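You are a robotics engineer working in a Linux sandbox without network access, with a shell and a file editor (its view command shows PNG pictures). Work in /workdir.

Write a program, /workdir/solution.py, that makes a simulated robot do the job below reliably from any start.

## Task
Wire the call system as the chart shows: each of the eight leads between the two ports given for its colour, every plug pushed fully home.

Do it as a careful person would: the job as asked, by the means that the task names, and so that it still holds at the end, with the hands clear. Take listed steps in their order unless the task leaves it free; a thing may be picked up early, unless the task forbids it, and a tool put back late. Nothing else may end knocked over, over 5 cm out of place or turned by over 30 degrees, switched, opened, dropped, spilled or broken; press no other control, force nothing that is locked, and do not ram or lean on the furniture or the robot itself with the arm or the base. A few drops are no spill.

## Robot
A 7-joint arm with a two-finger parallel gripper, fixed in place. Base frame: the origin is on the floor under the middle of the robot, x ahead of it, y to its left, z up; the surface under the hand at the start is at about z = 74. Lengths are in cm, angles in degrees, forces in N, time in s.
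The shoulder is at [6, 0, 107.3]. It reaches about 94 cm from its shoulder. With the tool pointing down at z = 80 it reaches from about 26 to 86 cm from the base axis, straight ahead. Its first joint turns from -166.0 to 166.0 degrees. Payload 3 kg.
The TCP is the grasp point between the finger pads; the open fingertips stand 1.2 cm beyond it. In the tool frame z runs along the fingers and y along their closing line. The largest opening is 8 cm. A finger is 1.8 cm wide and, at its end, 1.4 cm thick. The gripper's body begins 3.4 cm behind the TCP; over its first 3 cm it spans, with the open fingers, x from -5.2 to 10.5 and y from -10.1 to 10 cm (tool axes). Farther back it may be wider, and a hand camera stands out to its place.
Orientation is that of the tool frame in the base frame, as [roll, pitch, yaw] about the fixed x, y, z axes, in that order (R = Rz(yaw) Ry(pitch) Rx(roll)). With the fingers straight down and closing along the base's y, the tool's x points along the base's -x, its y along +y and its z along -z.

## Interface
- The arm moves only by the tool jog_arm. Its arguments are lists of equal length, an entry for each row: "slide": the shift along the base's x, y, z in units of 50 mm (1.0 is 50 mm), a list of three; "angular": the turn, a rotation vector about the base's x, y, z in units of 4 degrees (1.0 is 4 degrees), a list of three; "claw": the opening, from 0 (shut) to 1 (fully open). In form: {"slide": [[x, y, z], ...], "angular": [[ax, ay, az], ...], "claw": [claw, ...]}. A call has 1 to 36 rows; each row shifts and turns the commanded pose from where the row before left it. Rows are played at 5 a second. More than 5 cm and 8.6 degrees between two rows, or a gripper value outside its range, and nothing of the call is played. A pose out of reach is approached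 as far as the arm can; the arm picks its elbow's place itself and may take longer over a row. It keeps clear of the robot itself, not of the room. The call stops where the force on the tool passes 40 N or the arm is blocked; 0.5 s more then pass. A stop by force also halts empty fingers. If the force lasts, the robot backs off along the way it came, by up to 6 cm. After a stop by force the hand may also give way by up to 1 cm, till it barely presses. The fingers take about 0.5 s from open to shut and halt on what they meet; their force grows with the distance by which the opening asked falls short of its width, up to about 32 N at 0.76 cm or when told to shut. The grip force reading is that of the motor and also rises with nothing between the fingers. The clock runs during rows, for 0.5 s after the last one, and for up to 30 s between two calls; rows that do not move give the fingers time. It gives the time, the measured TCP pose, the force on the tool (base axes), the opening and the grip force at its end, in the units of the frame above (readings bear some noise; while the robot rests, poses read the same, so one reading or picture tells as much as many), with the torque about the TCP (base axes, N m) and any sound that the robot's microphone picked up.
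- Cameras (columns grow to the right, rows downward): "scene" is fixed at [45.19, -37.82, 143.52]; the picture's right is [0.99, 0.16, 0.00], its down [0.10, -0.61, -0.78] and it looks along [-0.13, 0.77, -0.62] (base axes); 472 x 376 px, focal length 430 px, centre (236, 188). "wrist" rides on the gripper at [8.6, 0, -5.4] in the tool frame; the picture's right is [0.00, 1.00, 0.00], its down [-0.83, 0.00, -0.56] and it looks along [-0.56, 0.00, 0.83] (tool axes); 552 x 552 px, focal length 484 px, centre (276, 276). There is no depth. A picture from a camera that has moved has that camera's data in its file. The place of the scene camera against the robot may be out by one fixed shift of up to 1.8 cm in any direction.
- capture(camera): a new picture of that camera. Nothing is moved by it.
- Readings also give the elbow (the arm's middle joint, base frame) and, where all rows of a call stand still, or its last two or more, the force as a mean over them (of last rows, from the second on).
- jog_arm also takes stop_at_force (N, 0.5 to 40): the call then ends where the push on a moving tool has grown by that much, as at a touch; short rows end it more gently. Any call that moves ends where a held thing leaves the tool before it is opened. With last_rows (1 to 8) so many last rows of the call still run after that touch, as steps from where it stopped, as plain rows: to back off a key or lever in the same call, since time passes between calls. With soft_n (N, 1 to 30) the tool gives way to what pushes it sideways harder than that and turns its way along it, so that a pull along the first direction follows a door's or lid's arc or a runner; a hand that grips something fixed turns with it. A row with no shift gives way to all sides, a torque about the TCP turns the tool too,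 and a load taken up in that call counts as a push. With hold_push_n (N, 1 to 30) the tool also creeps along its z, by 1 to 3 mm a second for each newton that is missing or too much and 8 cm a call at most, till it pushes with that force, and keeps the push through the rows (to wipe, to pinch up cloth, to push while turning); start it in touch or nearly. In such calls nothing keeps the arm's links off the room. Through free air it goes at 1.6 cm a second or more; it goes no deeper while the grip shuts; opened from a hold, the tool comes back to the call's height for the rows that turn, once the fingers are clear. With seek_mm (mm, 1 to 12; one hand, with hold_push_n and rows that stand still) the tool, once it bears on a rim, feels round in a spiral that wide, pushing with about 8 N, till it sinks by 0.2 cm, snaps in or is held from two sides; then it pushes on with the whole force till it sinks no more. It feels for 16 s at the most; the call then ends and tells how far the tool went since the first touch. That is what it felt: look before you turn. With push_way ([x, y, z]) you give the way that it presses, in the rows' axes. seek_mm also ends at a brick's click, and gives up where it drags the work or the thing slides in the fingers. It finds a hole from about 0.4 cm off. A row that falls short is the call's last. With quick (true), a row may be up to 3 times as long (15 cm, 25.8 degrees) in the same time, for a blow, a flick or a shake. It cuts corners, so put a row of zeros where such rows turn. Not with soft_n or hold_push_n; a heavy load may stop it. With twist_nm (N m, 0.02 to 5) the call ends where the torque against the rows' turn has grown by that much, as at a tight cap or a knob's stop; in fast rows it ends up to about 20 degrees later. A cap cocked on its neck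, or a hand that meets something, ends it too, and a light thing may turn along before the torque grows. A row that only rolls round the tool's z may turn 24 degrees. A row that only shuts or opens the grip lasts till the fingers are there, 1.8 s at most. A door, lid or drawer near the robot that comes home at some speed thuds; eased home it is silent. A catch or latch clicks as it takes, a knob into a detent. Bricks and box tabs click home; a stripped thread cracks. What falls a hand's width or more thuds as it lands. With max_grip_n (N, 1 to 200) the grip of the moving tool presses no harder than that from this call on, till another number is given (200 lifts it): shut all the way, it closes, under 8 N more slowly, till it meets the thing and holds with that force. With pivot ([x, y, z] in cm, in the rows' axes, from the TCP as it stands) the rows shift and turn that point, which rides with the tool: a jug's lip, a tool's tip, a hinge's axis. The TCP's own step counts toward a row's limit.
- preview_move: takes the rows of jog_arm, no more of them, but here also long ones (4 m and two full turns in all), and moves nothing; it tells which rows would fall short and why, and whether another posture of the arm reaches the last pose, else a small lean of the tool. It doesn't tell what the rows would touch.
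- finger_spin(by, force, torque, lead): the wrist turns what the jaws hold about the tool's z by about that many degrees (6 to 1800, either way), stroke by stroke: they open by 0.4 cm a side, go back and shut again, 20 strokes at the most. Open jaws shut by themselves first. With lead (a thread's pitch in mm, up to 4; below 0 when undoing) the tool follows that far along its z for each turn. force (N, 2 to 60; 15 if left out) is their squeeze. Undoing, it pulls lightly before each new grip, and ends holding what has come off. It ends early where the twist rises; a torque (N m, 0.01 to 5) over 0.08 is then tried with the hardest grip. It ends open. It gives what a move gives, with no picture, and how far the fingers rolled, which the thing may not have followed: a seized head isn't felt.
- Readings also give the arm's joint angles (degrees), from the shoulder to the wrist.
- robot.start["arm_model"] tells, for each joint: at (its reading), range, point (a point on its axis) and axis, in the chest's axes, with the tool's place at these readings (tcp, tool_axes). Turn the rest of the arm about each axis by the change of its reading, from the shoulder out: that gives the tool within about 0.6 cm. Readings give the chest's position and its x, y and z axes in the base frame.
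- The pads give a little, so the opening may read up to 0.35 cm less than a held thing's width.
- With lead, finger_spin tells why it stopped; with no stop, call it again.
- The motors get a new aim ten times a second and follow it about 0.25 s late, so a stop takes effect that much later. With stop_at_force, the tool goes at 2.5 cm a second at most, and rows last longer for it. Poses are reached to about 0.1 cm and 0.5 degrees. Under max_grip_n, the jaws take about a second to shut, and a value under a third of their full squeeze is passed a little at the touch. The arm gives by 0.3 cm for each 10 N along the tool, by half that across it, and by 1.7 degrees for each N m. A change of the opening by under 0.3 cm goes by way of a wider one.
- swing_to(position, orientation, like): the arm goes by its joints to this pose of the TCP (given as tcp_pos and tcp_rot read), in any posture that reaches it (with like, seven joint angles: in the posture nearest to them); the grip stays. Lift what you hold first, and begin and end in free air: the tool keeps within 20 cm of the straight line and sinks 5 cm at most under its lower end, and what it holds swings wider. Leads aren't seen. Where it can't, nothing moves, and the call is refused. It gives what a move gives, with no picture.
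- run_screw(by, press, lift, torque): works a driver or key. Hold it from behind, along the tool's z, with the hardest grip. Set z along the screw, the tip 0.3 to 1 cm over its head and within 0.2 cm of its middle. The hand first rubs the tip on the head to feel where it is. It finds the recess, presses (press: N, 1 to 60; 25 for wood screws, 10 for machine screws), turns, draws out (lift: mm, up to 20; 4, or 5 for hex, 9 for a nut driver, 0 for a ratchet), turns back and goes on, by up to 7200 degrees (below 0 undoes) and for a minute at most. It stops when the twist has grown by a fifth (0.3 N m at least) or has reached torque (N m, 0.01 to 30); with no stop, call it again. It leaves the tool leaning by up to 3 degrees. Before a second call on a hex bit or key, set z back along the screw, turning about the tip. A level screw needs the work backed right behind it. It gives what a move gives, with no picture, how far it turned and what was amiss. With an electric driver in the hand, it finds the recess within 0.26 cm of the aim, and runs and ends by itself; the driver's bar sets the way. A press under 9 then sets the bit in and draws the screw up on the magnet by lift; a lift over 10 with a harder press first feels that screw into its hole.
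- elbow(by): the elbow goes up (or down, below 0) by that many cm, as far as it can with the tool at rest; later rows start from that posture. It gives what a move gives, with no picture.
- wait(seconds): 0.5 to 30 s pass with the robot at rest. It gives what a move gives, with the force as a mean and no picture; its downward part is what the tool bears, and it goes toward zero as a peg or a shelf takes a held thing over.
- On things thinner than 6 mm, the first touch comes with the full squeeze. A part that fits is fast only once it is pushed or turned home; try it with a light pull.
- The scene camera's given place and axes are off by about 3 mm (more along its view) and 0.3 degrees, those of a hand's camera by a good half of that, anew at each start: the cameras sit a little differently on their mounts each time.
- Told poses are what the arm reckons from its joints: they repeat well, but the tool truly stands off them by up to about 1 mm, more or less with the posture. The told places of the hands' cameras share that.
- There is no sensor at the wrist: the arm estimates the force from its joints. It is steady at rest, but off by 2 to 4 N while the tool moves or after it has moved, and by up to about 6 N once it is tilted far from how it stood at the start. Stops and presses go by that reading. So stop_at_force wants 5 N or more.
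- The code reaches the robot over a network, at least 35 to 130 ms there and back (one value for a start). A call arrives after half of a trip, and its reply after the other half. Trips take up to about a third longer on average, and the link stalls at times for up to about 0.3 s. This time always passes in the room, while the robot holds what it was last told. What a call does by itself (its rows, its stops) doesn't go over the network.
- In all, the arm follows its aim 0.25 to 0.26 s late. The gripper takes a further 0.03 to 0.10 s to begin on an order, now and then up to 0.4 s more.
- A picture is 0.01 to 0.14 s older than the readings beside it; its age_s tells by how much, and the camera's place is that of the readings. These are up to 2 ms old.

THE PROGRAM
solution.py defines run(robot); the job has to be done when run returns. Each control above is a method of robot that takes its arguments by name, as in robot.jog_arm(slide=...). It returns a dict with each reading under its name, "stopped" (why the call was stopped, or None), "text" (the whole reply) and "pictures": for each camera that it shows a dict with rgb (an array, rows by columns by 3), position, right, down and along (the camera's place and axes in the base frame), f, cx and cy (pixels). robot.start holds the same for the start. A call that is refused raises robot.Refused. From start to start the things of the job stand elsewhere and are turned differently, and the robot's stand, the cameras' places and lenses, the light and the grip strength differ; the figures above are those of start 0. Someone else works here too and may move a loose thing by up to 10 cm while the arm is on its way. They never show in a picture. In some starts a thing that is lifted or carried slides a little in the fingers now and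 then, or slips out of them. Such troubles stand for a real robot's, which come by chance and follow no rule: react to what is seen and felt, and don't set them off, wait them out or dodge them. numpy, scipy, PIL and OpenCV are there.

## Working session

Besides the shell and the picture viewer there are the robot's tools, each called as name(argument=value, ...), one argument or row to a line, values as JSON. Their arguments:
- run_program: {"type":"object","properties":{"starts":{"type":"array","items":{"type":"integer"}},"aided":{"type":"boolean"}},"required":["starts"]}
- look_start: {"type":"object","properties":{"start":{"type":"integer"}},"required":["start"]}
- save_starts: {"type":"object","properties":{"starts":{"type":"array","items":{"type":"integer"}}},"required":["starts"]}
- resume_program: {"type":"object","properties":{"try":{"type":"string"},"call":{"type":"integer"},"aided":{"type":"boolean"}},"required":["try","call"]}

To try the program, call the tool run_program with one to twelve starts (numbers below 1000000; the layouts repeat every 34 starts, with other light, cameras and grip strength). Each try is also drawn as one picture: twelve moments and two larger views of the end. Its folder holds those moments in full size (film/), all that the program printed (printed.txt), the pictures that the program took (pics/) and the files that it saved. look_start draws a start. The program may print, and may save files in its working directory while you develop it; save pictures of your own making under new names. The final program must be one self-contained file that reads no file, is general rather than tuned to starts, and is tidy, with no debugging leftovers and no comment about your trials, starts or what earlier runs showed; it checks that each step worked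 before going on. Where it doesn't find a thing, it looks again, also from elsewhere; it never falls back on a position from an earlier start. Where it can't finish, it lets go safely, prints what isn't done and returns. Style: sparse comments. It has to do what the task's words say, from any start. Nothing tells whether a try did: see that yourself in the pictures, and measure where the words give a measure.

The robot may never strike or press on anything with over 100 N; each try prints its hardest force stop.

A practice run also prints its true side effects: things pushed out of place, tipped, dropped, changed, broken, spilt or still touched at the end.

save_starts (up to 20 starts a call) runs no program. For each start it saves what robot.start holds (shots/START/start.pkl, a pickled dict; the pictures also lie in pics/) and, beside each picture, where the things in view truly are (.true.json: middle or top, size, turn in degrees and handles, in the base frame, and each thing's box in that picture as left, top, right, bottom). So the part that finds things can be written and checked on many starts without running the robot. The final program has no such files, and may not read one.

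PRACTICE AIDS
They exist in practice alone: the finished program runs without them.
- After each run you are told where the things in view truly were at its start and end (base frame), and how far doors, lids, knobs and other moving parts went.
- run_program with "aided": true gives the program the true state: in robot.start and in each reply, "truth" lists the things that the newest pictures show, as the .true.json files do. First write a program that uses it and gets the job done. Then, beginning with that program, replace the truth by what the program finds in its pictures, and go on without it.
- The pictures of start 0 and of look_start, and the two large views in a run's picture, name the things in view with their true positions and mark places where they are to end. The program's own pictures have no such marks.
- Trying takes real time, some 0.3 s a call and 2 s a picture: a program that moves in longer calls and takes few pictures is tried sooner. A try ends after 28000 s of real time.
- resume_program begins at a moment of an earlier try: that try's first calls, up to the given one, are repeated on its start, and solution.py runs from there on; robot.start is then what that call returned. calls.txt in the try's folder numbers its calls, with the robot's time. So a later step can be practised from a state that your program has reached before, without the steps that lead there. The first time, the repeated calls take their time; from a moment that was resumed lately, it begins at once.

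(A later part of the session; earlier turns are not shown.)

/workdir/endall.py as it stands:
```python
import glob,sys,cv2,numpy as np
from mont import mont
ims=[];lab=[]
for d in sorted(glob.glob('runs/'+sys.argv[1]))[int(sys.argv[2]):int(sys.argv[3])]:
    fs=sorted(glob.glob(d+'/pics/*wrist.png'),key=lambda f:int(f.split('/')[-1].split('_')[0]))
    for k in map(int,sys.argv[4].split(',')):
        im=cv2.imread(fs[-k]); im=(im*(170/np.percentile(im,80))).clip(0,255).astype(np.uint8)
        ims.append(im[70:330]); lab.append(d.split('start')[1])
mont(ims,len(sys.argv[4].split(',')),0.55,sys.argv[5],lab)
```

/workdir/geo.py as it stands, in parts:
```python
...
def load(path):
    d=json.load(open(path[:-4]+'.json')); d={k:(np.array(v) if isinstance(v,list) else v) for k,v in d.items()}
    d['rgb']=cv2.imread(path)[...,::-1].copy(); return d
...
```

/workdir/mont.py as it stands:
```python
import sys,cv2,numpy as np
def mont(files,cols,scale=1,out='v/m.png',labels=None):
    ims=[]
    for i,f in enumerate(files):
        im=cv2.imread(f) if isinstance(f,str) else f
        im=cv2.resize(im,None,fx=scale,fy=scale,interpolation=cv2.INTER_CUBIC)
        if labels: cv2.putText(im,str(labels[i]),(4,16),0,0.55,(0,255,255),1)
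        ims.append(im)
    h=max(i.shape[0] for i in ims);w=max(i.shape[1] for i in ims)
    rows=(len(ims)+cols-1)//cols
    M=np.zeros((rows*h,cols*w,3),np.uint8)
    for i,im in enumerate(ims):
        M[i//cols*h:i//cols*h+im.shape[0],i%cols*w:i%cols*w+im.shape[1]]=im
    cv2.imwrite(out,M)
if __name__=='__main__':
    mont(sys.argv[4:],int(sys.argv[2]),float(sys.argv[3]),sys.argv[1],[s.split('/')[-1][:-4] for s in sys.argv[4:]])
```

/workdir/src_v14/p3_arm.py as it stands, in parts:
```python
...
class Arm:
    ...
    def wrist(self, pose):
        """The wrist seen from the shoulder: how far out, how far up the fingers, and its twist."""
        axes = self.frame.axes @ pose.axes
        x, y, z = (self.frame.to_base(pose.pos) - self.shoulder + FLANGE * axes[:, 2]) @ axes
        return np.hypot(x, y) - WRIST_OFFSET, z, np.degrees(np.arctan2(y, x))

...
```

run_program(
  starts=[612,614,617,618,622,629,630,631,635,639,644,645],
)

```text
start 612: the program ran to its end; ended at 1221 s after 601 calls; force stops 0; side effects: none; picture: runs/063_start612/film.png
truly, at the start (base frame, cm): white lead middle [6.0, 59.8, 74.3]; white plug middle [15.2, 67.5, 74.6], turned -61.0 degrees; white plug middle [17.4, 63.7, 74.6], turned -61.0 degrees; pink lead middle [14.1, 55.8, 74.3]; pink plug middle [24.1, 62.9, 74.6], turned -65.0 degrees; pink plug middle [25.9, 58.9, 74.6], turned -65.0 degrees; purple lead middle [20.7, 44.8, 74.3]; purple plug middle [27.5, 54.7, 74.6], turned -45.0 degrees; purple plug middle [30.6, 51.5, 74.6], turned -45.0 degrees; green lead middle [29.0, 38.3, 74.3]; green plug middle [35.7, 48.5, 74.6], turned -44.0 degrees; green plug middle [38.9, 45.5, 74.6], turned -44.0 degrees; red lead middle [40.2, 33.8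, 74.3]; red plug middle [44.8, 44.9, 74.6], turned -33.0 degrees; red plug middle [48.5, 42.5, 74.6], turned -33.0 degrees; blue lead middle [41.5, 24.4, 74.3]
truly, at the end (base frame, cm): white lead middle [30.0, 49.9, 76.4]; white plug middle [34.3, 61.3, 77.4], turned -45.0 degrees; white plug middle [43.4, 52.3, 77.5], turned -45.0 degrees; pink lead middle [16.3, 63.3, 75.6]; pink plug middle [19.4, 76.6, 77.5], turned -44.0 degrees; pink plug middle [28.6, 67.4, 77.5], turned -45.0 degrees; purple lead middle [24.5, 57.5, 75.8]; purple plug middle [22.4, 73.3, 77.6], turned -45.0 degrees; purple plug middle [40.3, 55.3, 77.5], turned -45.0 degrees; green lead middle [31.5, 49.3, 75.8]; green plug middle [31.5, 64.5, 77.5], turned -45.0 degrees; green plug middle [46.6, 49.4, 77.5], turned -45.0 degrees; red lead middle [54.1, 27.4, 76.1]; red plug middle [52.5, 43.1, 77.5], turned -44.0 degrees; red plug middle [69.7, 25.9, 77.5], turned -46.0 degrees; blue lead middle [46.2, 33.4, 75.7]
All eight leads are plugged in.

start 614: the program ran to its end; ended at 1007 s after 476 calls; force stops 0; side effects: none; picture: runs/063_start614/film.png
truly, at the start (base frame, cm): white lead middle [35.0, 40.2, 74.2]; white plug middle [44.5, 47.5, 74.6], turned -63.0 degrees; white plug middle [46.5, 43.6, 74.6], turned -63.0 degrees; pink lead middle [44.8, 44.2, 74.7]; pink plug middle [57.0, 44.0, 74.6], turned -102.0 degrees; pink plug middle [56.1, 39.7, 74.6], turned -102.0 degrees; purple lead middle [47.2, 19.3, 74.4]; purple plug middle [58.0, 24.4, 74.6], turned -74.0 degrees; purple plug middle [59.2, 20.1, 74.6], turned -74.0 degrees; green lead middle [36.6, 17.8, 74.5]; green plug middle [48.6, 18.3, 74.6], turned -97.0 degrees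; green plug middle [48.6, 15.0, 74.6], turned -93.0 degrees; red lead middle [39.3, 12.5, 74.3]; red plug middle [51.1, 10.0, 74.6], turned -111.0 degrees; red plug middle [49.5, 6.4, 74.6], turned -107.0 degrees; blue lead middle [40.0, -3.4, 74.3]
truly, at the end (base frame, cm): white lead middle [51.3, 22.9, 75.9]; white plug middle [62.6, 29.1, 77.5], turned -90.0 degrees; white plug middle [62.6, 16.3, 77.5], turned -90.0 degrees; pink lead middle [51.3, 43.7, 75.8]; pink plug middle [62.9, 50.5, 77.5], turned -90.0 degrees; pink plug middle [62.9, 37.5, 77.5], turned -90.0 degrees; purple lead middle [52.9, 33.2, 75.9]; purple plug middle [62.6, 46.0, 77.5], turned -90.0 degrees; purple plug middle [62.6, 20.6, 77.5], turned -91.0 degrees; green lead middle [52.1, 22.7, 75.8]; green plug middle [62.9, 33.3, 77.5], turned -90.0 degrees; green plug middle [62.9, 12.0, 77.5], turned -90.0 degrees; red lead middle [52.6, -9.0, 76.2]; red plug middle [62.7, 3.4, 77.5], turned -90.0 degrees; red plug middle [62.7, -21.0, 77.5], turned -90.0 degrees; blue lead middle [51.3, 1.3, 75.7]
All eight leads are plugged in.

start 617: the program ran to its end; ended at 1129 s after 546 calls; force stops 0; side effects: none; picture: runs/063_start617/film.png
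truly, at the start (base frame, cm): white lead middle [6.9, 57.4, 74.3]; white plug middle [12.5, 68.0, 74.6], turned -38.0 degrees; white plug middle [16.0, 65.3, 74.6], turned -38.0 degrees; pink lead middle [10.3, 51.5, 74.6]; pink plug middle [21.2, 56.7, 74.6], turned 117.0 degrees; pink plug middle [22.0, 52.8, 74.6], turned 93.0 degrees; purple lead middle [21.2, 45.4, 74.3]; purple plug middle [32.3, 49.3, 74.6], turned -79.0 degrees; purple plug middle [33.3, 45.0, 74.6], turned -81.0 degrees; green lead middle [31.0, 25.7, 74.3]; green plug middle [34.1, 37.7, 74.6], turned -25.0 degrees; green plug middle [37.8, 35.8, 74.6], turned -26.0 degrees; red lead middle [34.7, 23.4, 74.4]; red plug middle [41.4, 33.3, 74.6], turned -40.0 degrees; red plug middle [44.4, 30.7, 74.6], turned -45.0 degrees; blue lead middle [47.5, 19.7, 74.3]
truly, at the end (base frame, cm): white lead middle [30.9, 41.5, 75.8]; white plug middle [34.3, 54.2, 77.5], turned -44.0 degrees; white plug middle [43.4, 45.2, 77.5], turned -45.0 degrees; pink lead middle [17.5, 55.6, 76.1]; pink plug middle [19.4, 69.6, 77.5], turned -45.0 degrees; pink plug middle [28.6, 60.4, 77.5], turned -45.0 degrees; purple lead middle [23.4, 52.1, 76.4]; purple plug middle [22.3, 66.2, 77.5], turned -46.0 degrees; purple plug middle [40.3, 48.3, 77.5], turned -45.0 degrees; green lead middle [32.8, 43.5, 75.9]; green plug middle [31.5, 57.4, 77.5], turned 135.0 degrees; green plug middle [46.6, 42.4, 77.5], turned 135.0 degrees; red lead middle [54.6, 20.1, 76.0]; red plug middle [52.5, 36.1, 77.5], turned -45.0 degrees; red plug middle [69.8, 18.9, 77.5], turned -45.0 degrees; blue lead middle [46.0, 26.4, 75.8]
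All eight leads are plugged in.

start 618: the program ran to its end; ended at 1165 s after 537 calls; force stops 0; side effects: none; picture: runs/063_start618/film.png
truly, at the start (base frame, cm): white lead middle [-2.1, 53.1, 74.3]; white plug middle [3.0, 63.9, 74.6], turned -35.0 degrees; white plug middle [6.6, 61.4, 74.6], turned -36.0 degrees; pink lead middle [7.6, 57.2, 74.3]; pink plug middle [12.6, 68.7, 74.6], turned -45.0 degrees; pink plug middle [15.7, 65.6, 74.6], turned -45.0 degrees; purple lead middle [9.0, 43.1, 74.3]; purple plug middle [19.3, 49.1, 74.6], turned -70.0 degrees; purple plug middle [20.8, 45.0, 74.6], turned -70.0 degrees; green lead middle [26.6, 40.6, 74.3]; green plug middle [33.2, 50.9, 74.6], turned -43.0 degrees; green plug middle [36.5, 47.9, 74.6], turned -43.0 degrees; red lead middle [33.0, 28.8, 74.3]; red plug middle [38.6, 39.4, 74.6], turned -38.0 degrees; red plug middle [42.0, 36.7, 74.6], turned -38.0 degrees; blue lead middle [34.3, 21.2, 74.3]
truly, at the end (base frame, cm): white lead middle [24.6, 48.9, 76.4]; white plug middle [27.2, 61.3, 77.5], turned -45.0 degrees; white plug middle [36.3, 52.3, 77.5], turned 135.0 degrees; pink lead middle [9.7, 63.0, 75.7]; pink plug middle [12.3, 76.6, 77.5], turned -45.0 degrees; pink plug middle [21.5, 67.5, 77.5], turned -45.0 degrees; purple lead middle [17.3, 57.5, 75.8]; purple plug middle [15.3, 73.3, 77.5], turned -44.0 degrees; purple plug middle [33.2, 55.4, 77.5], turned -46.0 degrees; green lead middle [24.4, 49.3, 75.8]; green plug middle [24.5, 64.5, 77.5], turned -45.0 degrees; green plug middle [39.5, 49.4, 77.5], turned -45.0 degrees; red lead middle [46.9, 27.6, 76.1]; red plug middle [45.4, 43.2, 77.6], turned -44.0 degrees; red plug middle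 [62.7, 25.9, 77.5], turned -45.0 degrees; blue lead middle [39.1, 33.4, 75.7]
All eight leads are plugged in.

start 622: the program ran to its end; ended at 1034 s after 499 calls; force stops 0; side effects: none; picture: runs/063_start622/film.png
truly, at the start (base frame, cm): white lead middle [-6.4, 51.9, 74.2]; white plug middle [2.2, 60.2, 74.6], turned -56.0 degrees; white plug middle [4.7, 56.6, 74.6], turned -56.0 degrees; pink lead middle [3.2, 51.6, 74.3]; pink plug middle [12.3, 60.1, 74.6], turned -62.0 degrees; pink plug middle [14.3, 56.2, 74.6], turned -62.0 degrees; purple lead middle [15.9, 38.3, 74.3]; purple plug middle [19.1, 49.9, 74.6], turned -26.0 degrees; purple plug middle [23.1, 47.9, 74.6], turned -27.0 degrees; green lead middle [25.2, 39.9, 74.3]; green plug middle [32.6, 49.9, 74.6], turned -48.0 degrees; green plug middle [35.4, 46.5, 74.6], turned -48.0 degrees; red lead middle [24.9, 31.1, 74.3]; red plug middle [33.9, 39.0, 74.6], turned -60.0 degrees; red plug middle [36.2, 35.2, 74.6], turned -60.0 degrees; blue lead middle [39.1, 21.3, 74.4]
truly, at the end (base frame, cm): white lead middle [23.6, 49.0, 75.9]; white plug middle [27.3, 61.3, 77.5], turned -45.0 degrees; white plug middle [36.3, 52.3, 77.5], turned -45.0 degrees; pink lead middle [9.1, 63.4, 75.6]; pink plug middle [12.3, 76.6, 77.5], turned -45.0 degrees; pink plug middle [21.5, 67.5, 77.5], turned -45.0 degrees; purple lead middle [17.5, 57.4, 75.8]; purple plug middle [15.3, 73.3, 77.5], turned -45.0 degrees; purple plug middle [33.2, 55.3, 77.5], turned -45.0 degrees; green lead middle [24.4, 49.3, 75.8]; green plug middle [24.5, 64.5, 77.5], turned -45.0 degrees; green plug middle [39.5, 49.4, 77.5], turned -45.0 degrees; red lead middle [47.1, 27.3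, 76.1]; red plug middle [45.5, 43.2, 77.5], turned -44.0 degrees; red plug middle [62.7, 25.9, 77.5], turned -45.0 degrees; blue lead middle [39.3, 33.3, 75.7]
All eight leads are plugged in.

start 629: the program ran to its end; ended at 961 s after 479 calls; force stops 0; side effects: none; picture: runs/063_start629/film.png
truly, at the start (base frame, cm): white lead middle [6.5, 58.0, 74.2]; white plug middle [11.8, 68.8, 74.6], turned -35.0 degrees; white plug middle [15.1, 66.3, 74.6], turned -40.0 degrees; pink lead middle [10.9, 53.0, 74.4]; pink plug middle [21.7, 58.9, 74.6], turned -71.0 degrees; pink plug middle [22.9, 54.8, 74.6], turned -70.0 degrees; purple lead middle [27.8, 48.6, 74.3]; purple plug middle [31.6, 59.7, 74.6], turned -33.0 degrees; purple plug middle [35.6, 57.9, 74.6], turned -34.0 degrees; green lead middle [28.2, 41.6, 74.4]; green plug middle [36.3, 49.7, 74.6], turned -56.0 degrees; green plug middle [40.0, 46.8, 74.6], turned -63.0 degrees; red lead middle [40.5, 36.4, 74.3]; red plug middle [46.2, 47.0, 74.6], turned -39.0 degrees; red plug middle [49.7, 44.2, 74.6], turned -39.0 degrees; blue lead middle [46.8, 31.5, 74.3]
truly, at the end (base frame, cm): white lead middle [34.4, 52.2, 75.9]; white plug middle [37.9, 64.9, 77.5], turned -45.0 degrees; pink lead middle [19.1, 67.5, 75.8]; pink plug middle [22.9, 80.2, 77.5], turned -45.0 degrees; pink plug middle [32.1, 71.0, 77.5], turned -45.0 degrees; purple lead middle [28.1, 61.0, 75.7]; purple plug middle [25.9, 76.8, 77.5], turned -45.0 degrees; green lead middle [35.0, 52.9, 75.8]; green plug middle [35.1, 68.0, 77.5], turned -45.0 degrees; red lead middle [56.4, 33.4, 76.5]; blue lead middle [50.6, 36.3, 75.8]; orange lead middle [63.8, 22.8, 75.7]; yellow lead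 middle [64.5, 23.0, 76.1]
All eight leads are plugged in.

start 630: the program ran to its end; ended at 966 s after 490 calls; force stops 0; side effects: none; picture: runs/063_start630/film.png
truly, at the start (base frame, cm): white lead middle [6.6, 61.0, 74.3]; white plug middle [13.1, 71.1, 74.6], turned -43.0 degrees; white plug middle [16.3, 68.1, 74.6], turned -43.0 degrees; pink lead middle [8.9, 52.1, 74.3]; pink plug middle [19.8, 57.7, 74.6], turned -73.0 degrees; pink plug middle [21.1, 53.4, 74.6], turned -73.0 degrees; purple lead middle [22.0, 44.2, 74.3]; purple plug middle [29.1, 53.8, 74.6], turned -47.0 degrees; purple plug middle [32.1, 50.6, 74.6], turned -47.0 degrees; green lead middle [33.4, 40.1, 74.3]; green plug middle [40.8, 49.9, 74.6], turned -47.0 degrees; green plug middle [43.8, 46.7, 74.6], turned -47.0 degrees; red lead middle [35.1, 30.6, 74.3]; red plug middle [42.0, 40.5, 74.6], turned -46.0 degrees; red plug middle [45.1, 37.4, 74.6], turned -46.0 degrees; blue lead middle [47.9, 24.6, 74.3]
truly, at the end (base frame, cm): white lead middle [30.4, 49.2, 75.8]; white plug middle [34.3, 61.4, 77.5], turned -45.0 degrees; white plug middle [43.3, 52.3, 77.5], turned -45.0 degrees; pink lead middle [15.6, 64.0, 75.7]; pink plug middle [19.4, 76.6, 77.5], turned -45.0 degrees; pink plug middle [28.6, 67.5, 77.5], turned -45.0 degrees; purple lead middle [24.6, 57.2, 76.1]; purple plug middle [22.4, 73.3, 77.5], turned -45.0 degrees; purple plug middle [40.3, 55.3, 77.5], turned -46.0 degrees; green lead middle [31.4, 49.4, 75.7]; green plug middle [31.5, 64.5, 77.5], turned -45.0 degrees; green plug middle [46.6, 49.4, 77.5], turned -45.0 degrees; red lead middle [56.8, 26.4, 76.4]; red plug middle [52.5, 43.2, 77.5], turned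 -45.0 degrees; red plug middle [69.8, 25.9, 77.4], turned -45.0 degrees; blue lead middle [48.5, 34.2, 76.1]
All eight leads are plugged in.

start 631: the program ran to its end; ended at 1039 s after 515 calls; force stops 0; side effects: none; picture: runs/063_start631/film.png
truly, at the start (base frame, cm): white lead middle [47.3, 45.2, 74.3]; white plug middle [59.1, 47.0, 74.6], turned -92.0 degrees; white plug middle [59.0, 42.6, 74.6], turned -92.0 degrees; pink lead middle [44.8, 38.5, 74.3]; pink plug middle [57.1, 38.5, 74.6], turned -100.0 degrees; pink plug middle [56.3, 34.2, 74.6], turned -101.0 degrees; purple lead middle [47.0, 31.0, 74.3]; purple plug middle [59.0, 29.1, 74.6], turned -112.0 degrees; purple plug middle [57.3, 25.1, 74.6], turned -112.0 degrees; green lead middle [45.3, 10.0, 74.4]; green plug middle [54.2, 18.3, 74.6], turned -56.0 degrees; green plug middle [56.7, 14.6, 74.6], turned -62.0 degrees; red lead middle [44.6, 2.1, 74.4]; red plug middle [55.3, 5.9, 74.6], turned -87.0 degrees; red plug middle [57.2, 2.0, 74.6], turned -79.0 degrees; blue lead middle [41.0, -5.7, 74.3]
truly, at the end (base frame, cm): white lead middle [51.3, 22.5, 75.6]; white plug middle [62.6, 29.1, 77.5], turned -90.0 degrees; white plug middle [62.6, 16.3, 77.5], turned -90.0 degrees; pink lead middle [53.3, 39.3, 76.4]; pink plug middle [62.9, 50.5, 77.5], turned -90.0 degrees; purple lead middle [52.9, 33.5, 75.8]; purple plug middle [62.6, 46.0, 77.5], turned -90.0 degrees; purple plug middle [62.6, 20.6, 77.5], turned -91.0 degrees; green lead middle [52.2, 22.6, 75.7]; green plug middle [62.9, 33.3, 77.5], turned -90.0 degrees; green plug middle [62.9, 12.0, 77.5], turned -90.0 degrees; red lead middle [52.7, -8.5, 76.1]; red plug middle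 [62.7, 3.4, 77.6], turned -91.0 degrees; red plug middle [62.7, -21.0, 77.5], turned -90.0 degrees; blue lead middle [51.3, 1.0, 75.7]; blue plug middle [62.8, 7.7, 77.5], turned -90.0 degrees
All eight leads are plugged in.

start 635: the program ran to its end; ended at 1007 s after 494 calls; force stops 0; side effects: none; picture: runs/063_start635/film.png
truly, at the start (base frame, cm): white lead middle [37.4, 54.5, 74.3]; white plug middle [49.3, 55.8, 74.6], turned -94.0 degrees; white plug middle [49.0, 51.4, 74.6], turned -94.0 degrees; pink lead middle [47.0, 48.3, 74.3]; pink plug middle [59.4, 48.4, 74.6], turned -105.0 degrees; pink plug middle [58.3, 44.1, 74.6], turned -105.0 degrees; purple lead middle [41.7, 30.6, 74.3]; purple plug middle [53.5, 33.0, 74.6], turned -89.0 degrees; purple plug middle [53.6, 28.6, 74.6], turned -89.0 degrees; green lead middle [44.9, 18.0, 74.3]; green plug middle [54.9, 24.0, 74.6], turned -58.0 degrees; green plug middle [57.2, 20.3, 74.6], turned -58.0 degrees; red lead middle [38.6, 11.2, 74.3]; red plug middle [49.6, 16.1, 74.6], turned -77.0 degrees; red plug middle [50.6, 11.8, 74.6], turned -77.0 degrees; blue lead middle [47.1, 4.3, 74.3]
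truly, at the end (base frame, cm): white lead middle [51.3, 28.3, 75.6]; white plug middle [62.6, 34.1, 77.4], turned -90.0 degrees; white plug middle [62.6, 21.3, 77.5], turned -90.0 degrees; pink lead middle [52.2, 45.6, 76.0]; pink plug middle [62.9, 55.5, 77.5], turned -91.0 degrees; pink plug middle [62.9, 42.5, 77.5], turned -89.0 degrees; purple lead middle [54.3, 36.5, 76.3]; purple plug middle [62.6, 51.0, 77.5], turned -89.0 degrees; purple plug middle [62.6, 25.6, 77.5], turned -90.0 degrees; green lead middle [52.4, 29.1, 75.5]; green plug middle [62.9, 38.3, 77.5], turned -90.0 degrees; green plug middle [62.9, 17.0, 77.5], turned -91.0 degrees; red lead middle [52.9, -2.3, 76.3]; red plug middle [62.7, 8.4, 77.4], turned -91.0 degrees; red plug middle [62.7, -16.0, 77.5], turned -91.0 degrees; blue lead middle [51.8, 4.4, 75.9]
All eight leads are plugged in.

start 639: the program ran to its end; ended at 3086 s after 1552 calls; force stops 0; side effects: none; picture: runs/063_start639/film.png
truly, at the start (base frame, cm): white lead middle [3.6, 57.8, 74.3]; white plug middle [10.1, 67.9, 74.6], turned -43.0 degrees; white plug middle [13.3, 64.9, 74.6], turned -43.0 degrees; pink lead middle [18.1, 47.6, 74.5]; pink plug middle [16.5, 59.7, 74.6], turned -4.0 degrees; pink plug middle [20.3, 59.6, 74.6], turned -7.0 degrees; purple lead middle [21.1, 48.8, 74.4]; purple plug middle [30.6, 56.3, 74.6], turned -66.0 degrees; purple plug middle [32.5, 52.1, 74.6], turned -58.0 degrees; green lead middle [28.6, 42.2, 74.3]; green plug middle [38.0, 50.1, 74.6], turned -60.0 degrees; green plug middle [40.1, 46.3, 74.6], turned -60.0 degrees; red lead middle [35.6, 27.7, 74.3]; red plug middle [43.4, 36.8, 74.6], turned -51.0 degrees; red plug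 middle [46.2, 33.4, 74.6], turned -51.0 degrees; blue lead middle [47.6, 26.2, 74.3]
truly, at the end (base frame, cm): white lead middle [29.2, 53.0, 76.0]; white plug middle [34.3, 61.4, 77.5], turned -45.0 degrees; white plug middle [43.4, 52.3, 77.5], turned -45.0 degrees; pink lead middle [19.6, 62.0, 76.8]; pink plug middle [19.3, 76.6, 77.5], turned -45.0 degrees; pink plug middle [28.5, 67.4, 77.5], turned -45.0 degrees; purple lead middle [27.8, 51.5, 75.8]; purple plug middle [27.1, 58.9, 75.4], turned 64.0 degrees; purple plug middle [40.3, 55.4, 77.5], turned 134.0 degrees; green lead middle [30.1, 52.1, 75.4]; green plug middle [31.5, 64.5, 77.5], turned -46.0 degrees; green plug middle [46.5, 49.4, 77.5], turned -45.0 degrees; red lead middle [54.0, 27.5, 76.1]; red plug middle [52.5, 43.2, 77.5], turned -45.0 degrees; red plug middle [69.8, 25.9, 77.5], turned -45.0 degrees; blue lead middle [45.9, 33.6, 75.7]
Not done: purple plug in sender VIDEO

start 644: the program ran to its end; ended at 929 s after 422 calls; force stops 0; side effects: none; picture: runs/063_start644/film.png
truly, at the start (base frame, cm): white lead middle [1.3, 58.0, 74.3]; white plug middle [9.8, 66.4, 74.6], turned -56.0 degrees; white plug middle [12.3, 62.8, 74.6], turned -56.0 degrees; pink lead middle [18.6, 52.2, 74.3]; pink plug middle [22.4, 64.2, 74.6], turned -31.0 degrees; pink plug middle [26.2, 61.4, 74.6], turned -27.0 degrees; purple lead middle [18.0, 42.9, 74.4]; purple plug middle [26.9, 50.3, 74.6], turned -61.0 degrees; purple plug middle [29.1, 47.9, 74.6], turned -61.0 degrees; green lead middle [32.2, 40.6, 74.3]; green plug middle [38.7, 51.0, 74.6], turned -42.0 degrees; green plug middle [41.9, 48.0, 74.6], turned -42.0 degrees; red lead middle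 [34.4, 32.7, 74.3]; red plug middle [41.7, 42.3, 74.6], turned -48.0 degrees; red plug middle [44.6, 39.1, 74.6], turned -48.0 degrees; blue lead middle [47.3, 24.5, 74.3]
truly, at the end (base frame, cm): white lead middle [30.3, 49.4, 75.9]; white plug middle [34.3, 61.3, 77.6], turned -45.0 degrees; white plug middle [43.4, 52.3, 77.5], turned -45.0 degrees; pink lead middle [17.0, 62.8, 75.7]; pink plug middle [19.4, 76.6, 77.5], turned -44.0 degrees; pink plug middle [28.6, 67.5, 77.5], turned -45.0 degrees; purple lead middle [24.4, 57.5, 75.8]; purple plug middle [22.4, 73.2, 77.5], turned -43.0 degrees; purple plug middle [40.3, 55.3, 77.5], turned -46.0 degrees; green lead middle [31.4, 49.4, 75.7]; green plug middle [31.5, 64.5, 77.5], turned -45.0 degrees; green plug middle [46.6, 49.4, 77.5], turned -45.0 degrees; red lead middle [53.1, 29.0, 76.3]; red plug middle [52.5, 43.2, 77.5], turned -45.0 degrees; red plug middle [69.8, 25.9, 77.5], turned -45.0 degrees; blue lead middle [47.3, 32.9, 75.8]
All eight leads are plugged in.

start 645: the program ran to its end; ended at 1346 s after 694 calls; force stops 0; side effects: none; picture: runs/063_start645/film.png
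truly, at the start (base frame, cm): white lead middle [3.2, 54.0, 74.3]; white plug middle [6.5, 65.7, 74.6], turned -24.0 degrees; white plug middle [10.1, 63.6, 74.6], turned -23.0 degrees; pink lead middle [13.1, 60.9, 74.4]; pink plug middle [19.6, 71.1, 74.6], turned -44.0 degrees; pink plug middle [22.9, 68.3, 74.6], turned -43.0 degrees; purple lead middle [19.1, 53.5, 74.3]; purple plug middle [28.6, 60.9, 74.6], turned -63.0 degrees; purple plug middle [30.6, 57.0, 74.6], turned -63.0 degrees; green lead middle [26.6, 46.4, 74.3]; green plug middle [35.2, 55.2, 74.6], turned -55.0 degrees; green plug middle [37.7, 51.6, 74.6], turned -55.0 degrees; red lead middle [35.0, 34.1, 74.3]; red plug middle [40.8, 44.6, 74.6], turned -39.0 degrees; red plug middle [44.2, 41.9, 74.6], turned -39.0 degrees; blue lead middle [47.2, 25.3, 74.3]
truly, at the end (base frame, cm): white lead middle [26.4, 56.9, 76.8]; white plug middle [30.7, 64.9, 77.6], turned -46.0 degrees; white plug middle [39.8, 55.8, 77.6], turned -45.0 degrees; pink lead middle [16.5, 65.5, 75.9]; pink plug middle [15.9, 80.2, 77.5], turned -44.0 degrees; pink plug middle [25.0, 71.0, 77.5], turned -45.0 degrees; purple lead middle [22.6, 60.7, 76.0]; purple plug middle [18.8, 76.8, 77.5], turned -44.0 degrees; purple plug middle [36.8, 58.9, 77.5], turned -45.0 degrees; green lead middle [26.8, 54.9, 75.7]; green plug middle [28.0, 68.0, 77.5], turned -45.0 degrees; green plug middle [43.0, 53.0, 77.5], turned -46.0 degrees; red lead middle [50.5, 31.0, 76.0]; red plug middle [49.0, 46.7, 77.5], turned -45.0 degrees; red plug middle [66.2, 29.5, 77.5], turned -45.0 degrees; blue lead middle [42.9, 37.0, 75.5]
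All eight leads are plugged in.
```

```bash
cd /workdir; grep -n "log(\|DBG\|open(" solution.py; python3 endall.py '063_start*' 0 12 17,14,11,8,5,3 v/b.png; ls runs/063_start639/pics/*wrist.png | wc -l; ls runs/063_start639/film; cat seq.py
```

```text
118:        image = np.log(blur(view.rgb.astype(np.float32), 1.0) + 4)
158:    grey = np.log(view.rgb.astype(np.float32).mean(2) + 8)
279:        r, g, b = np.moveaxis(np.log(blur(balanced * (1 - vivid[..., None]), 1.6) + 2), -1, 0)
451
00_0s.png
01_86s.png
02_155s.png
03_307s.png
04_479s.png
05_821s.png
06_1010s.png
07_1380s.png
08_1700s.png
09_2327s.png
10_2718s.png
11_3086s.png
import sys,re; from sol import *; from lr import *
def tops(d,lo=0,hi=999):
    r=Run(d); ims=[];lab=[]
    for l in open(r.d+'/log.txt'):
        m=re.match(r'\d+ #(\d+) find (\w+)',l)
        if m and lo<=int(m.group(1))<=hi:
            i=int(m.group(1)); o,yaw,mt,tb=[e for e in r.ev if e[0]=='rig'][-1][2]; v=View(r.pic(i),Frame(o[0],o[1],yaw,o[2]),mt)
            ims.append(r.img(i)[:470]); lab.append('#%d %s y%.0f'%(i,m.group(2),v.pos[1]))
    return ims,lab
ims=[];lab=[]
for a in sys.argv[3:]:
    d,*rg=a.split(':'); i,l=tops(d,*map(int,rg)); ims+=i; lab+=l
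mont(ims,int(sys.argv[1]),float(sys.argv[2]),'v/a.png',lab)
```

View /workdir/runs/063_start639/film.png

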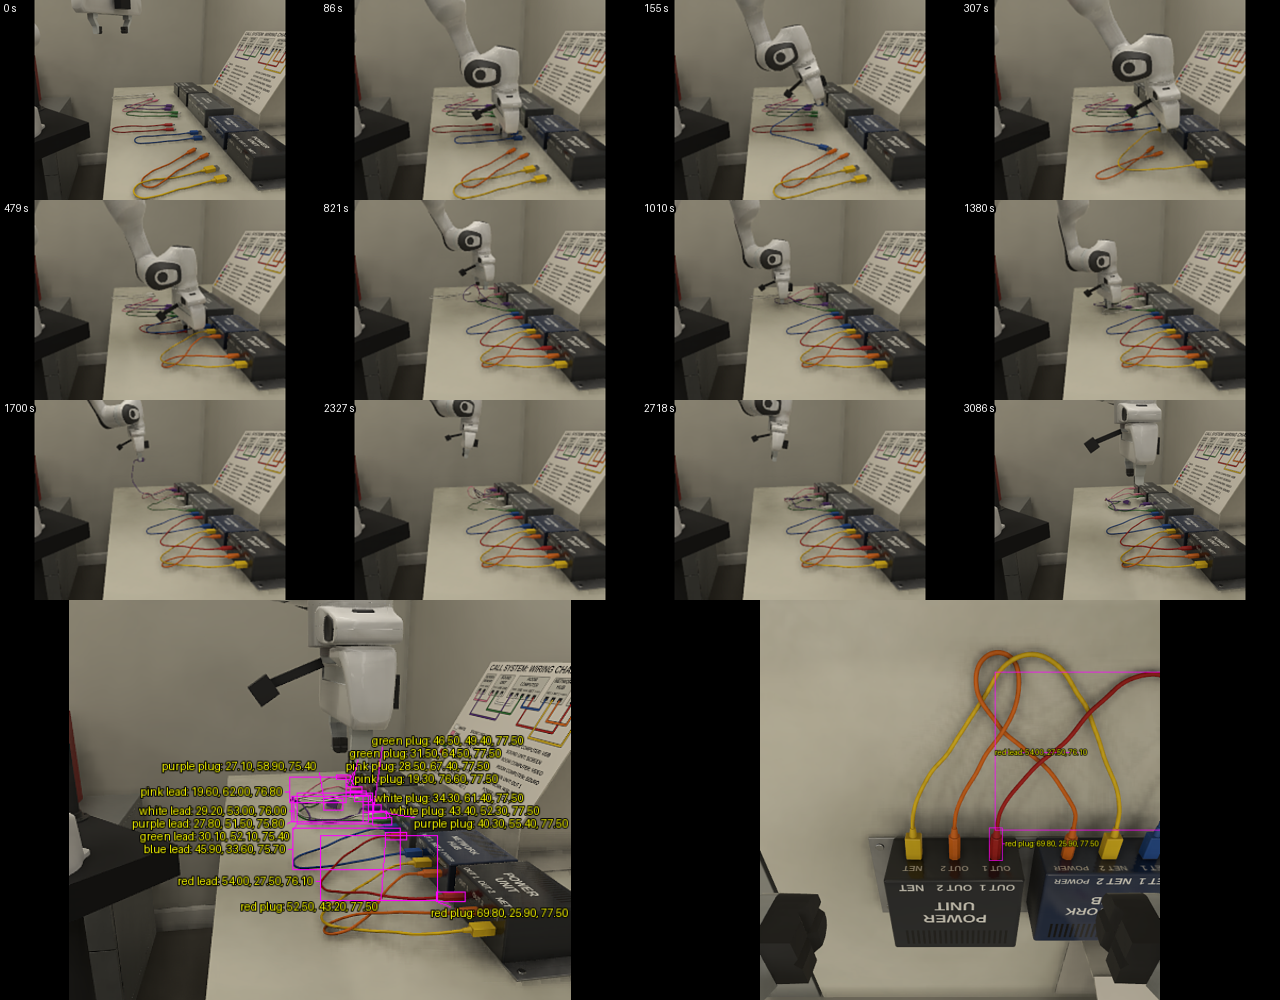

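View /workdir/v/b.png

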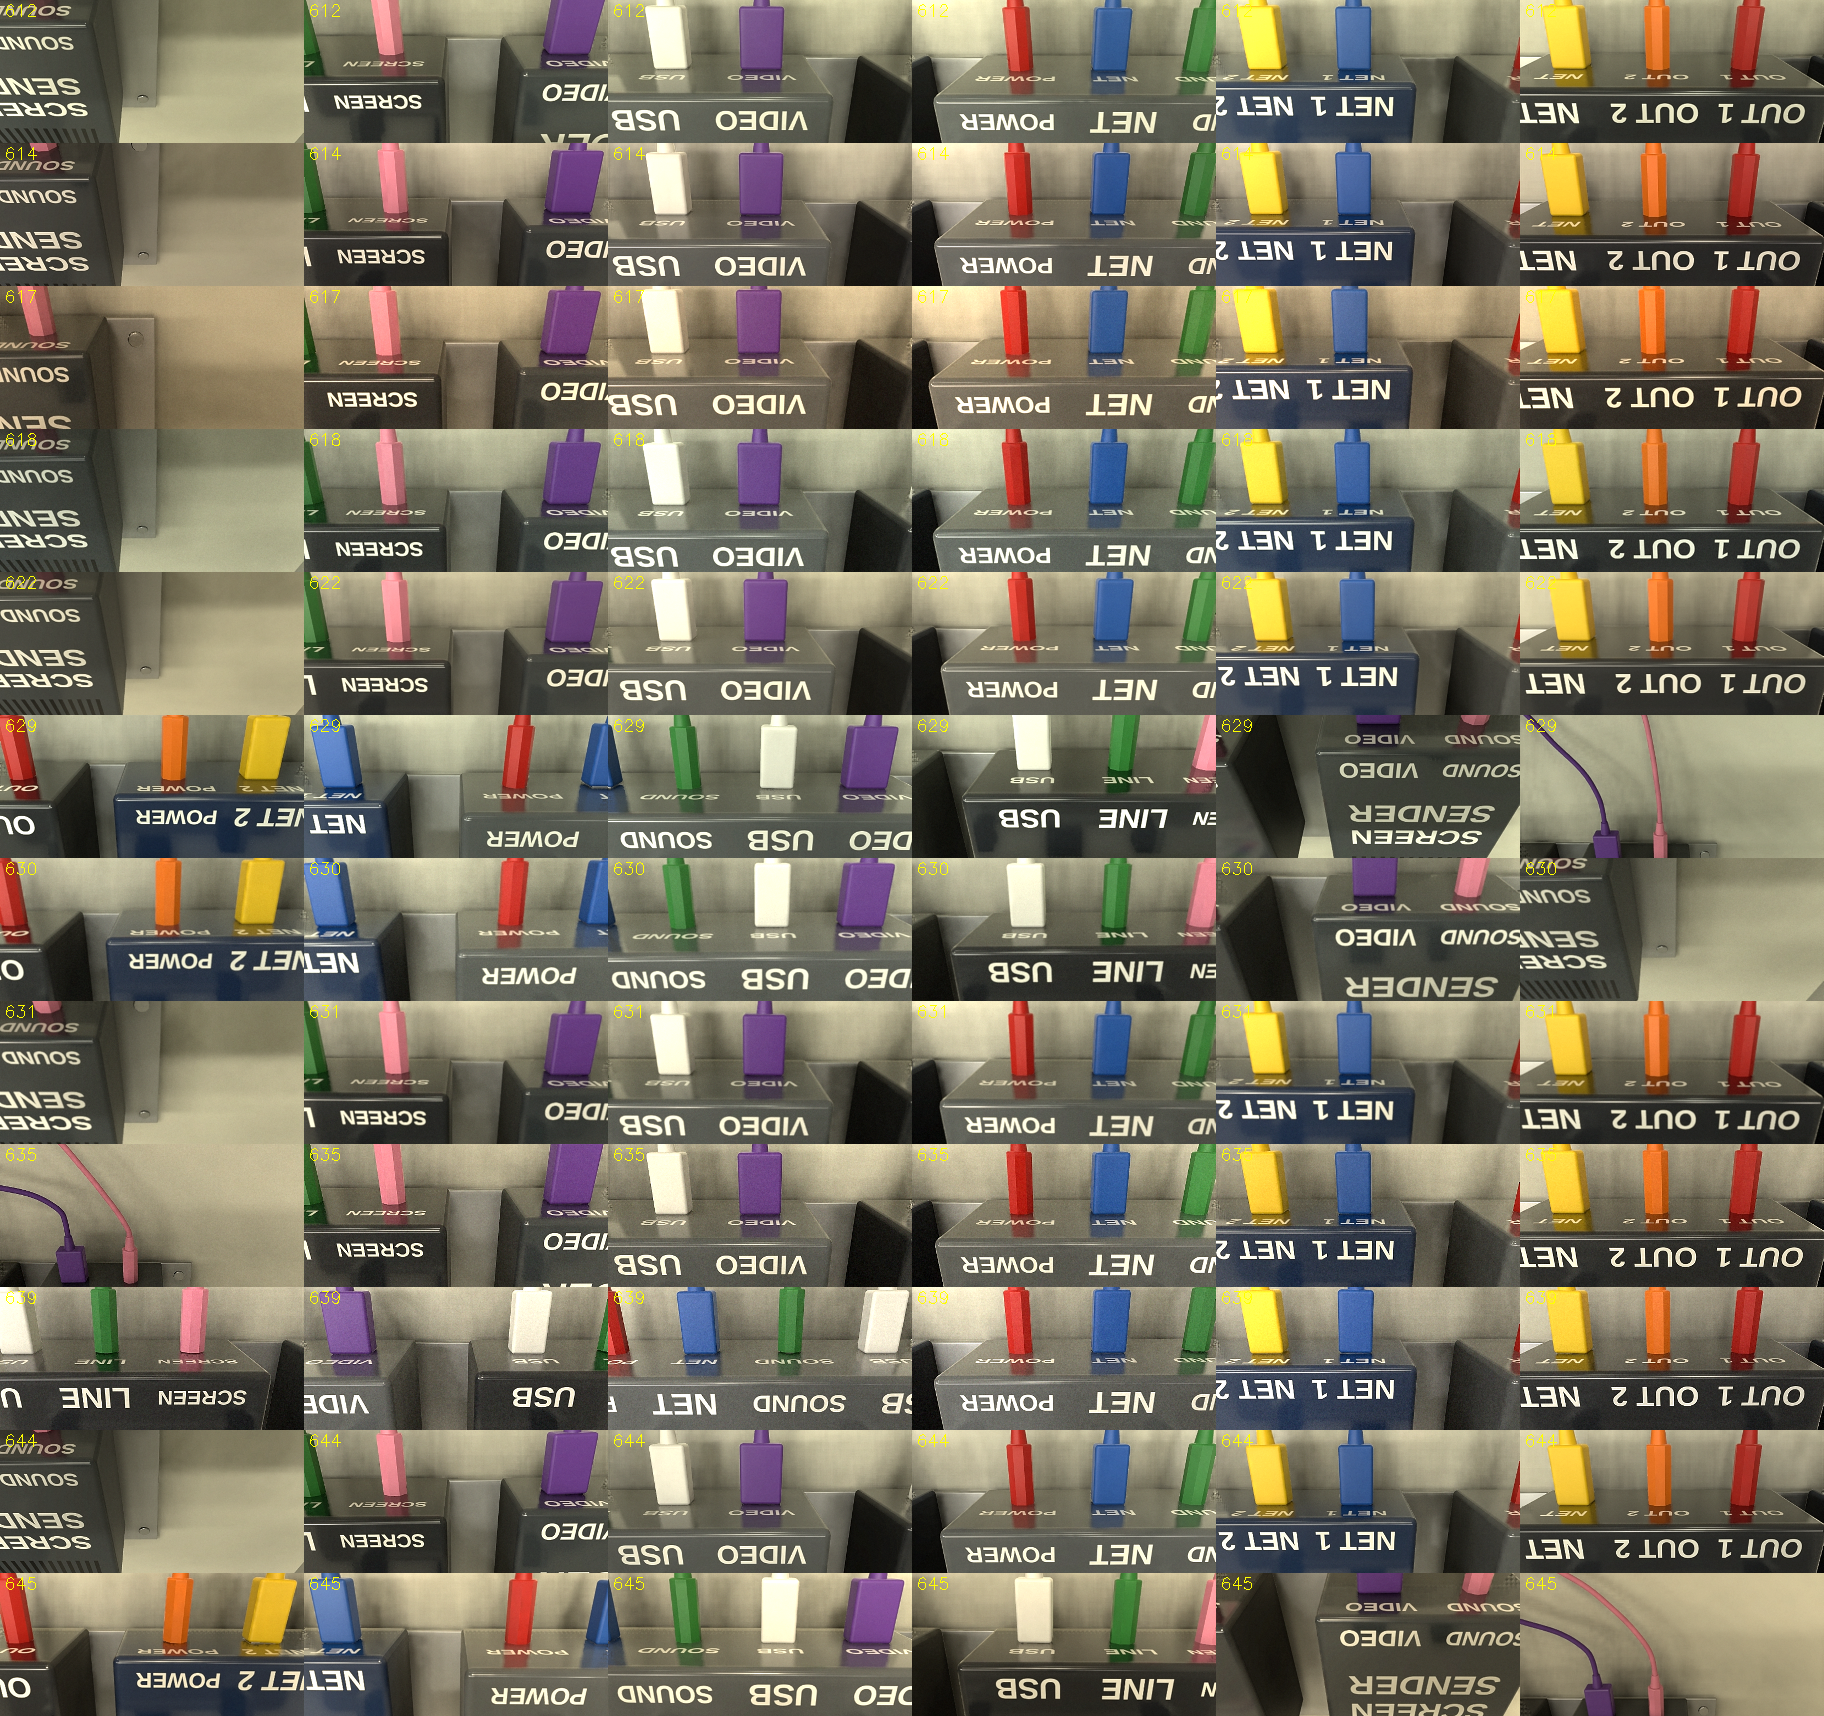

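```bash
cd /workdir; cat > s639.py <<'E'
import glob,json,cv2,numpy as np,sys
from mont import mont
d='runs/063_start639'
fs=sorted(glob.glob(d+'/pics/*wrist.png'),key=lambda f:int(f.split('/')[-1].split('_')[0]))[1:]
times=[l.split()[1] for l in open(d+'/calls.txt') if 'capture' in l]
sel=[]
for i,f in enumerate(fs):
    j=json.load(open(f[:-3]+'json')); p=np.array(j['position'])
    y=(p[1]-p[0]-(61.4-34.3))/2**.5+18.6
    if p[2]>99 and 14<y<34 and float(times[i])>500: sel.append((i,f,y))
out=[];last=-99
for i,f,y in sel:
    if float(times[i])-last>45: out.append((i,f,y)); last=float(times[i])
print(len(out))
ims=[(lambda im:(im*(170/np.percentile(im,80))).clip(0,255).astype(np.uint8))(cv2.imread(f))[40:400,60:520] for i,f,y in out]
mont(ims[:30],5,0.8,'v/a.png',['#%d %ss'%(i,times[i]) for i,f,y in out][:30])
E
python3 s639.py
```

```text
24
```

View /workdir/v/a.png

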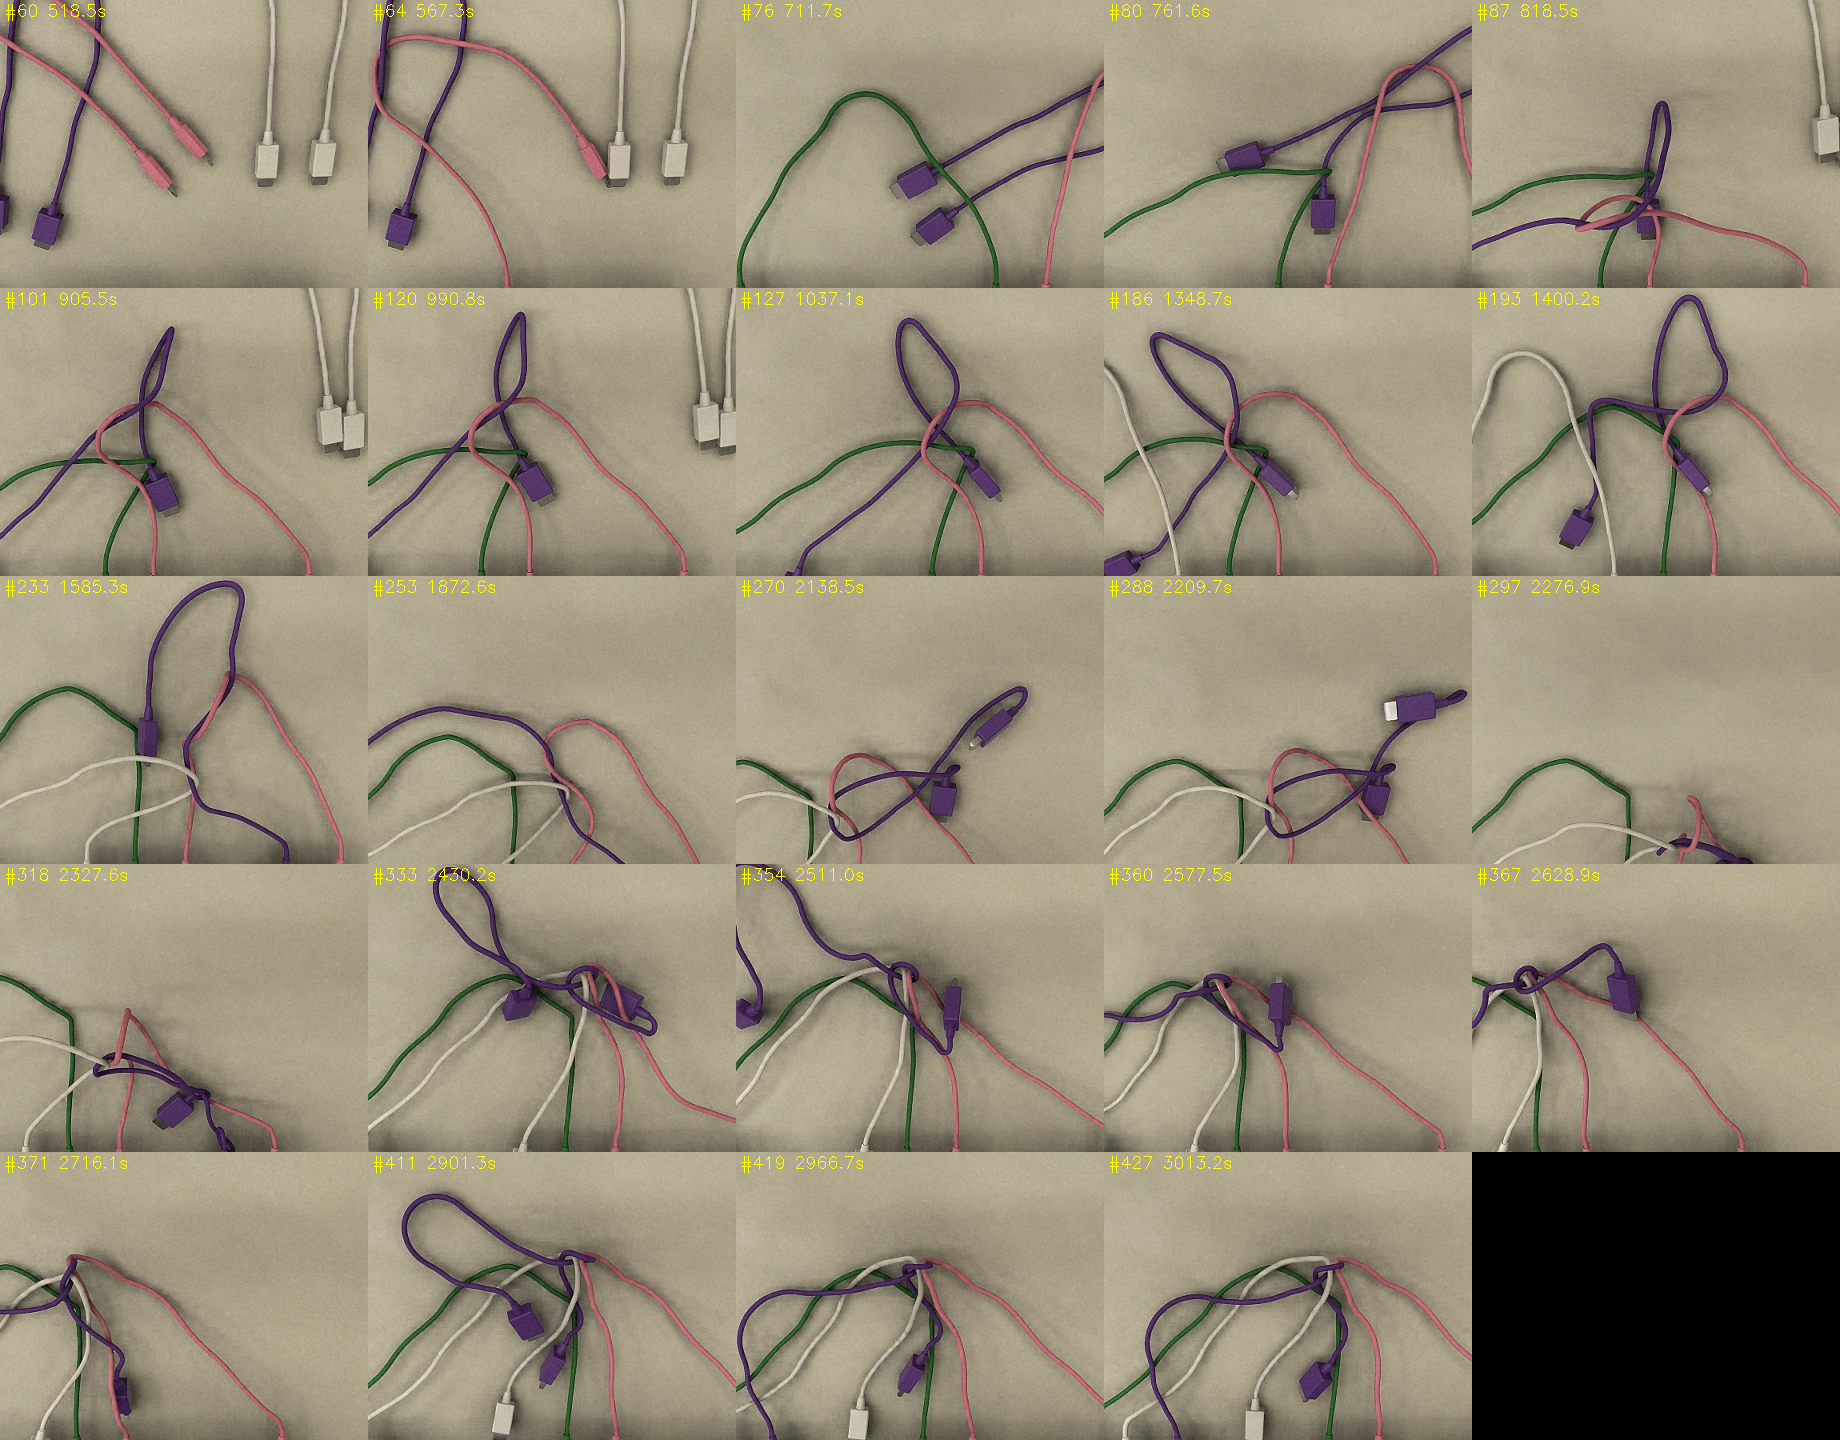

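```bash
cd /workdir; cmp solution.py runs/063_start645/solution.py && echo "same as tried"; python3 -m py_compile solution.py && wc -l solution.py; cat runs/063_start*/printed.txt | sort | uniq -c
```

```text
same as tried
1442 solution.py
     11 All eight leads are plugged in.
      1 Not done: purple plug in sender VIDEO
```

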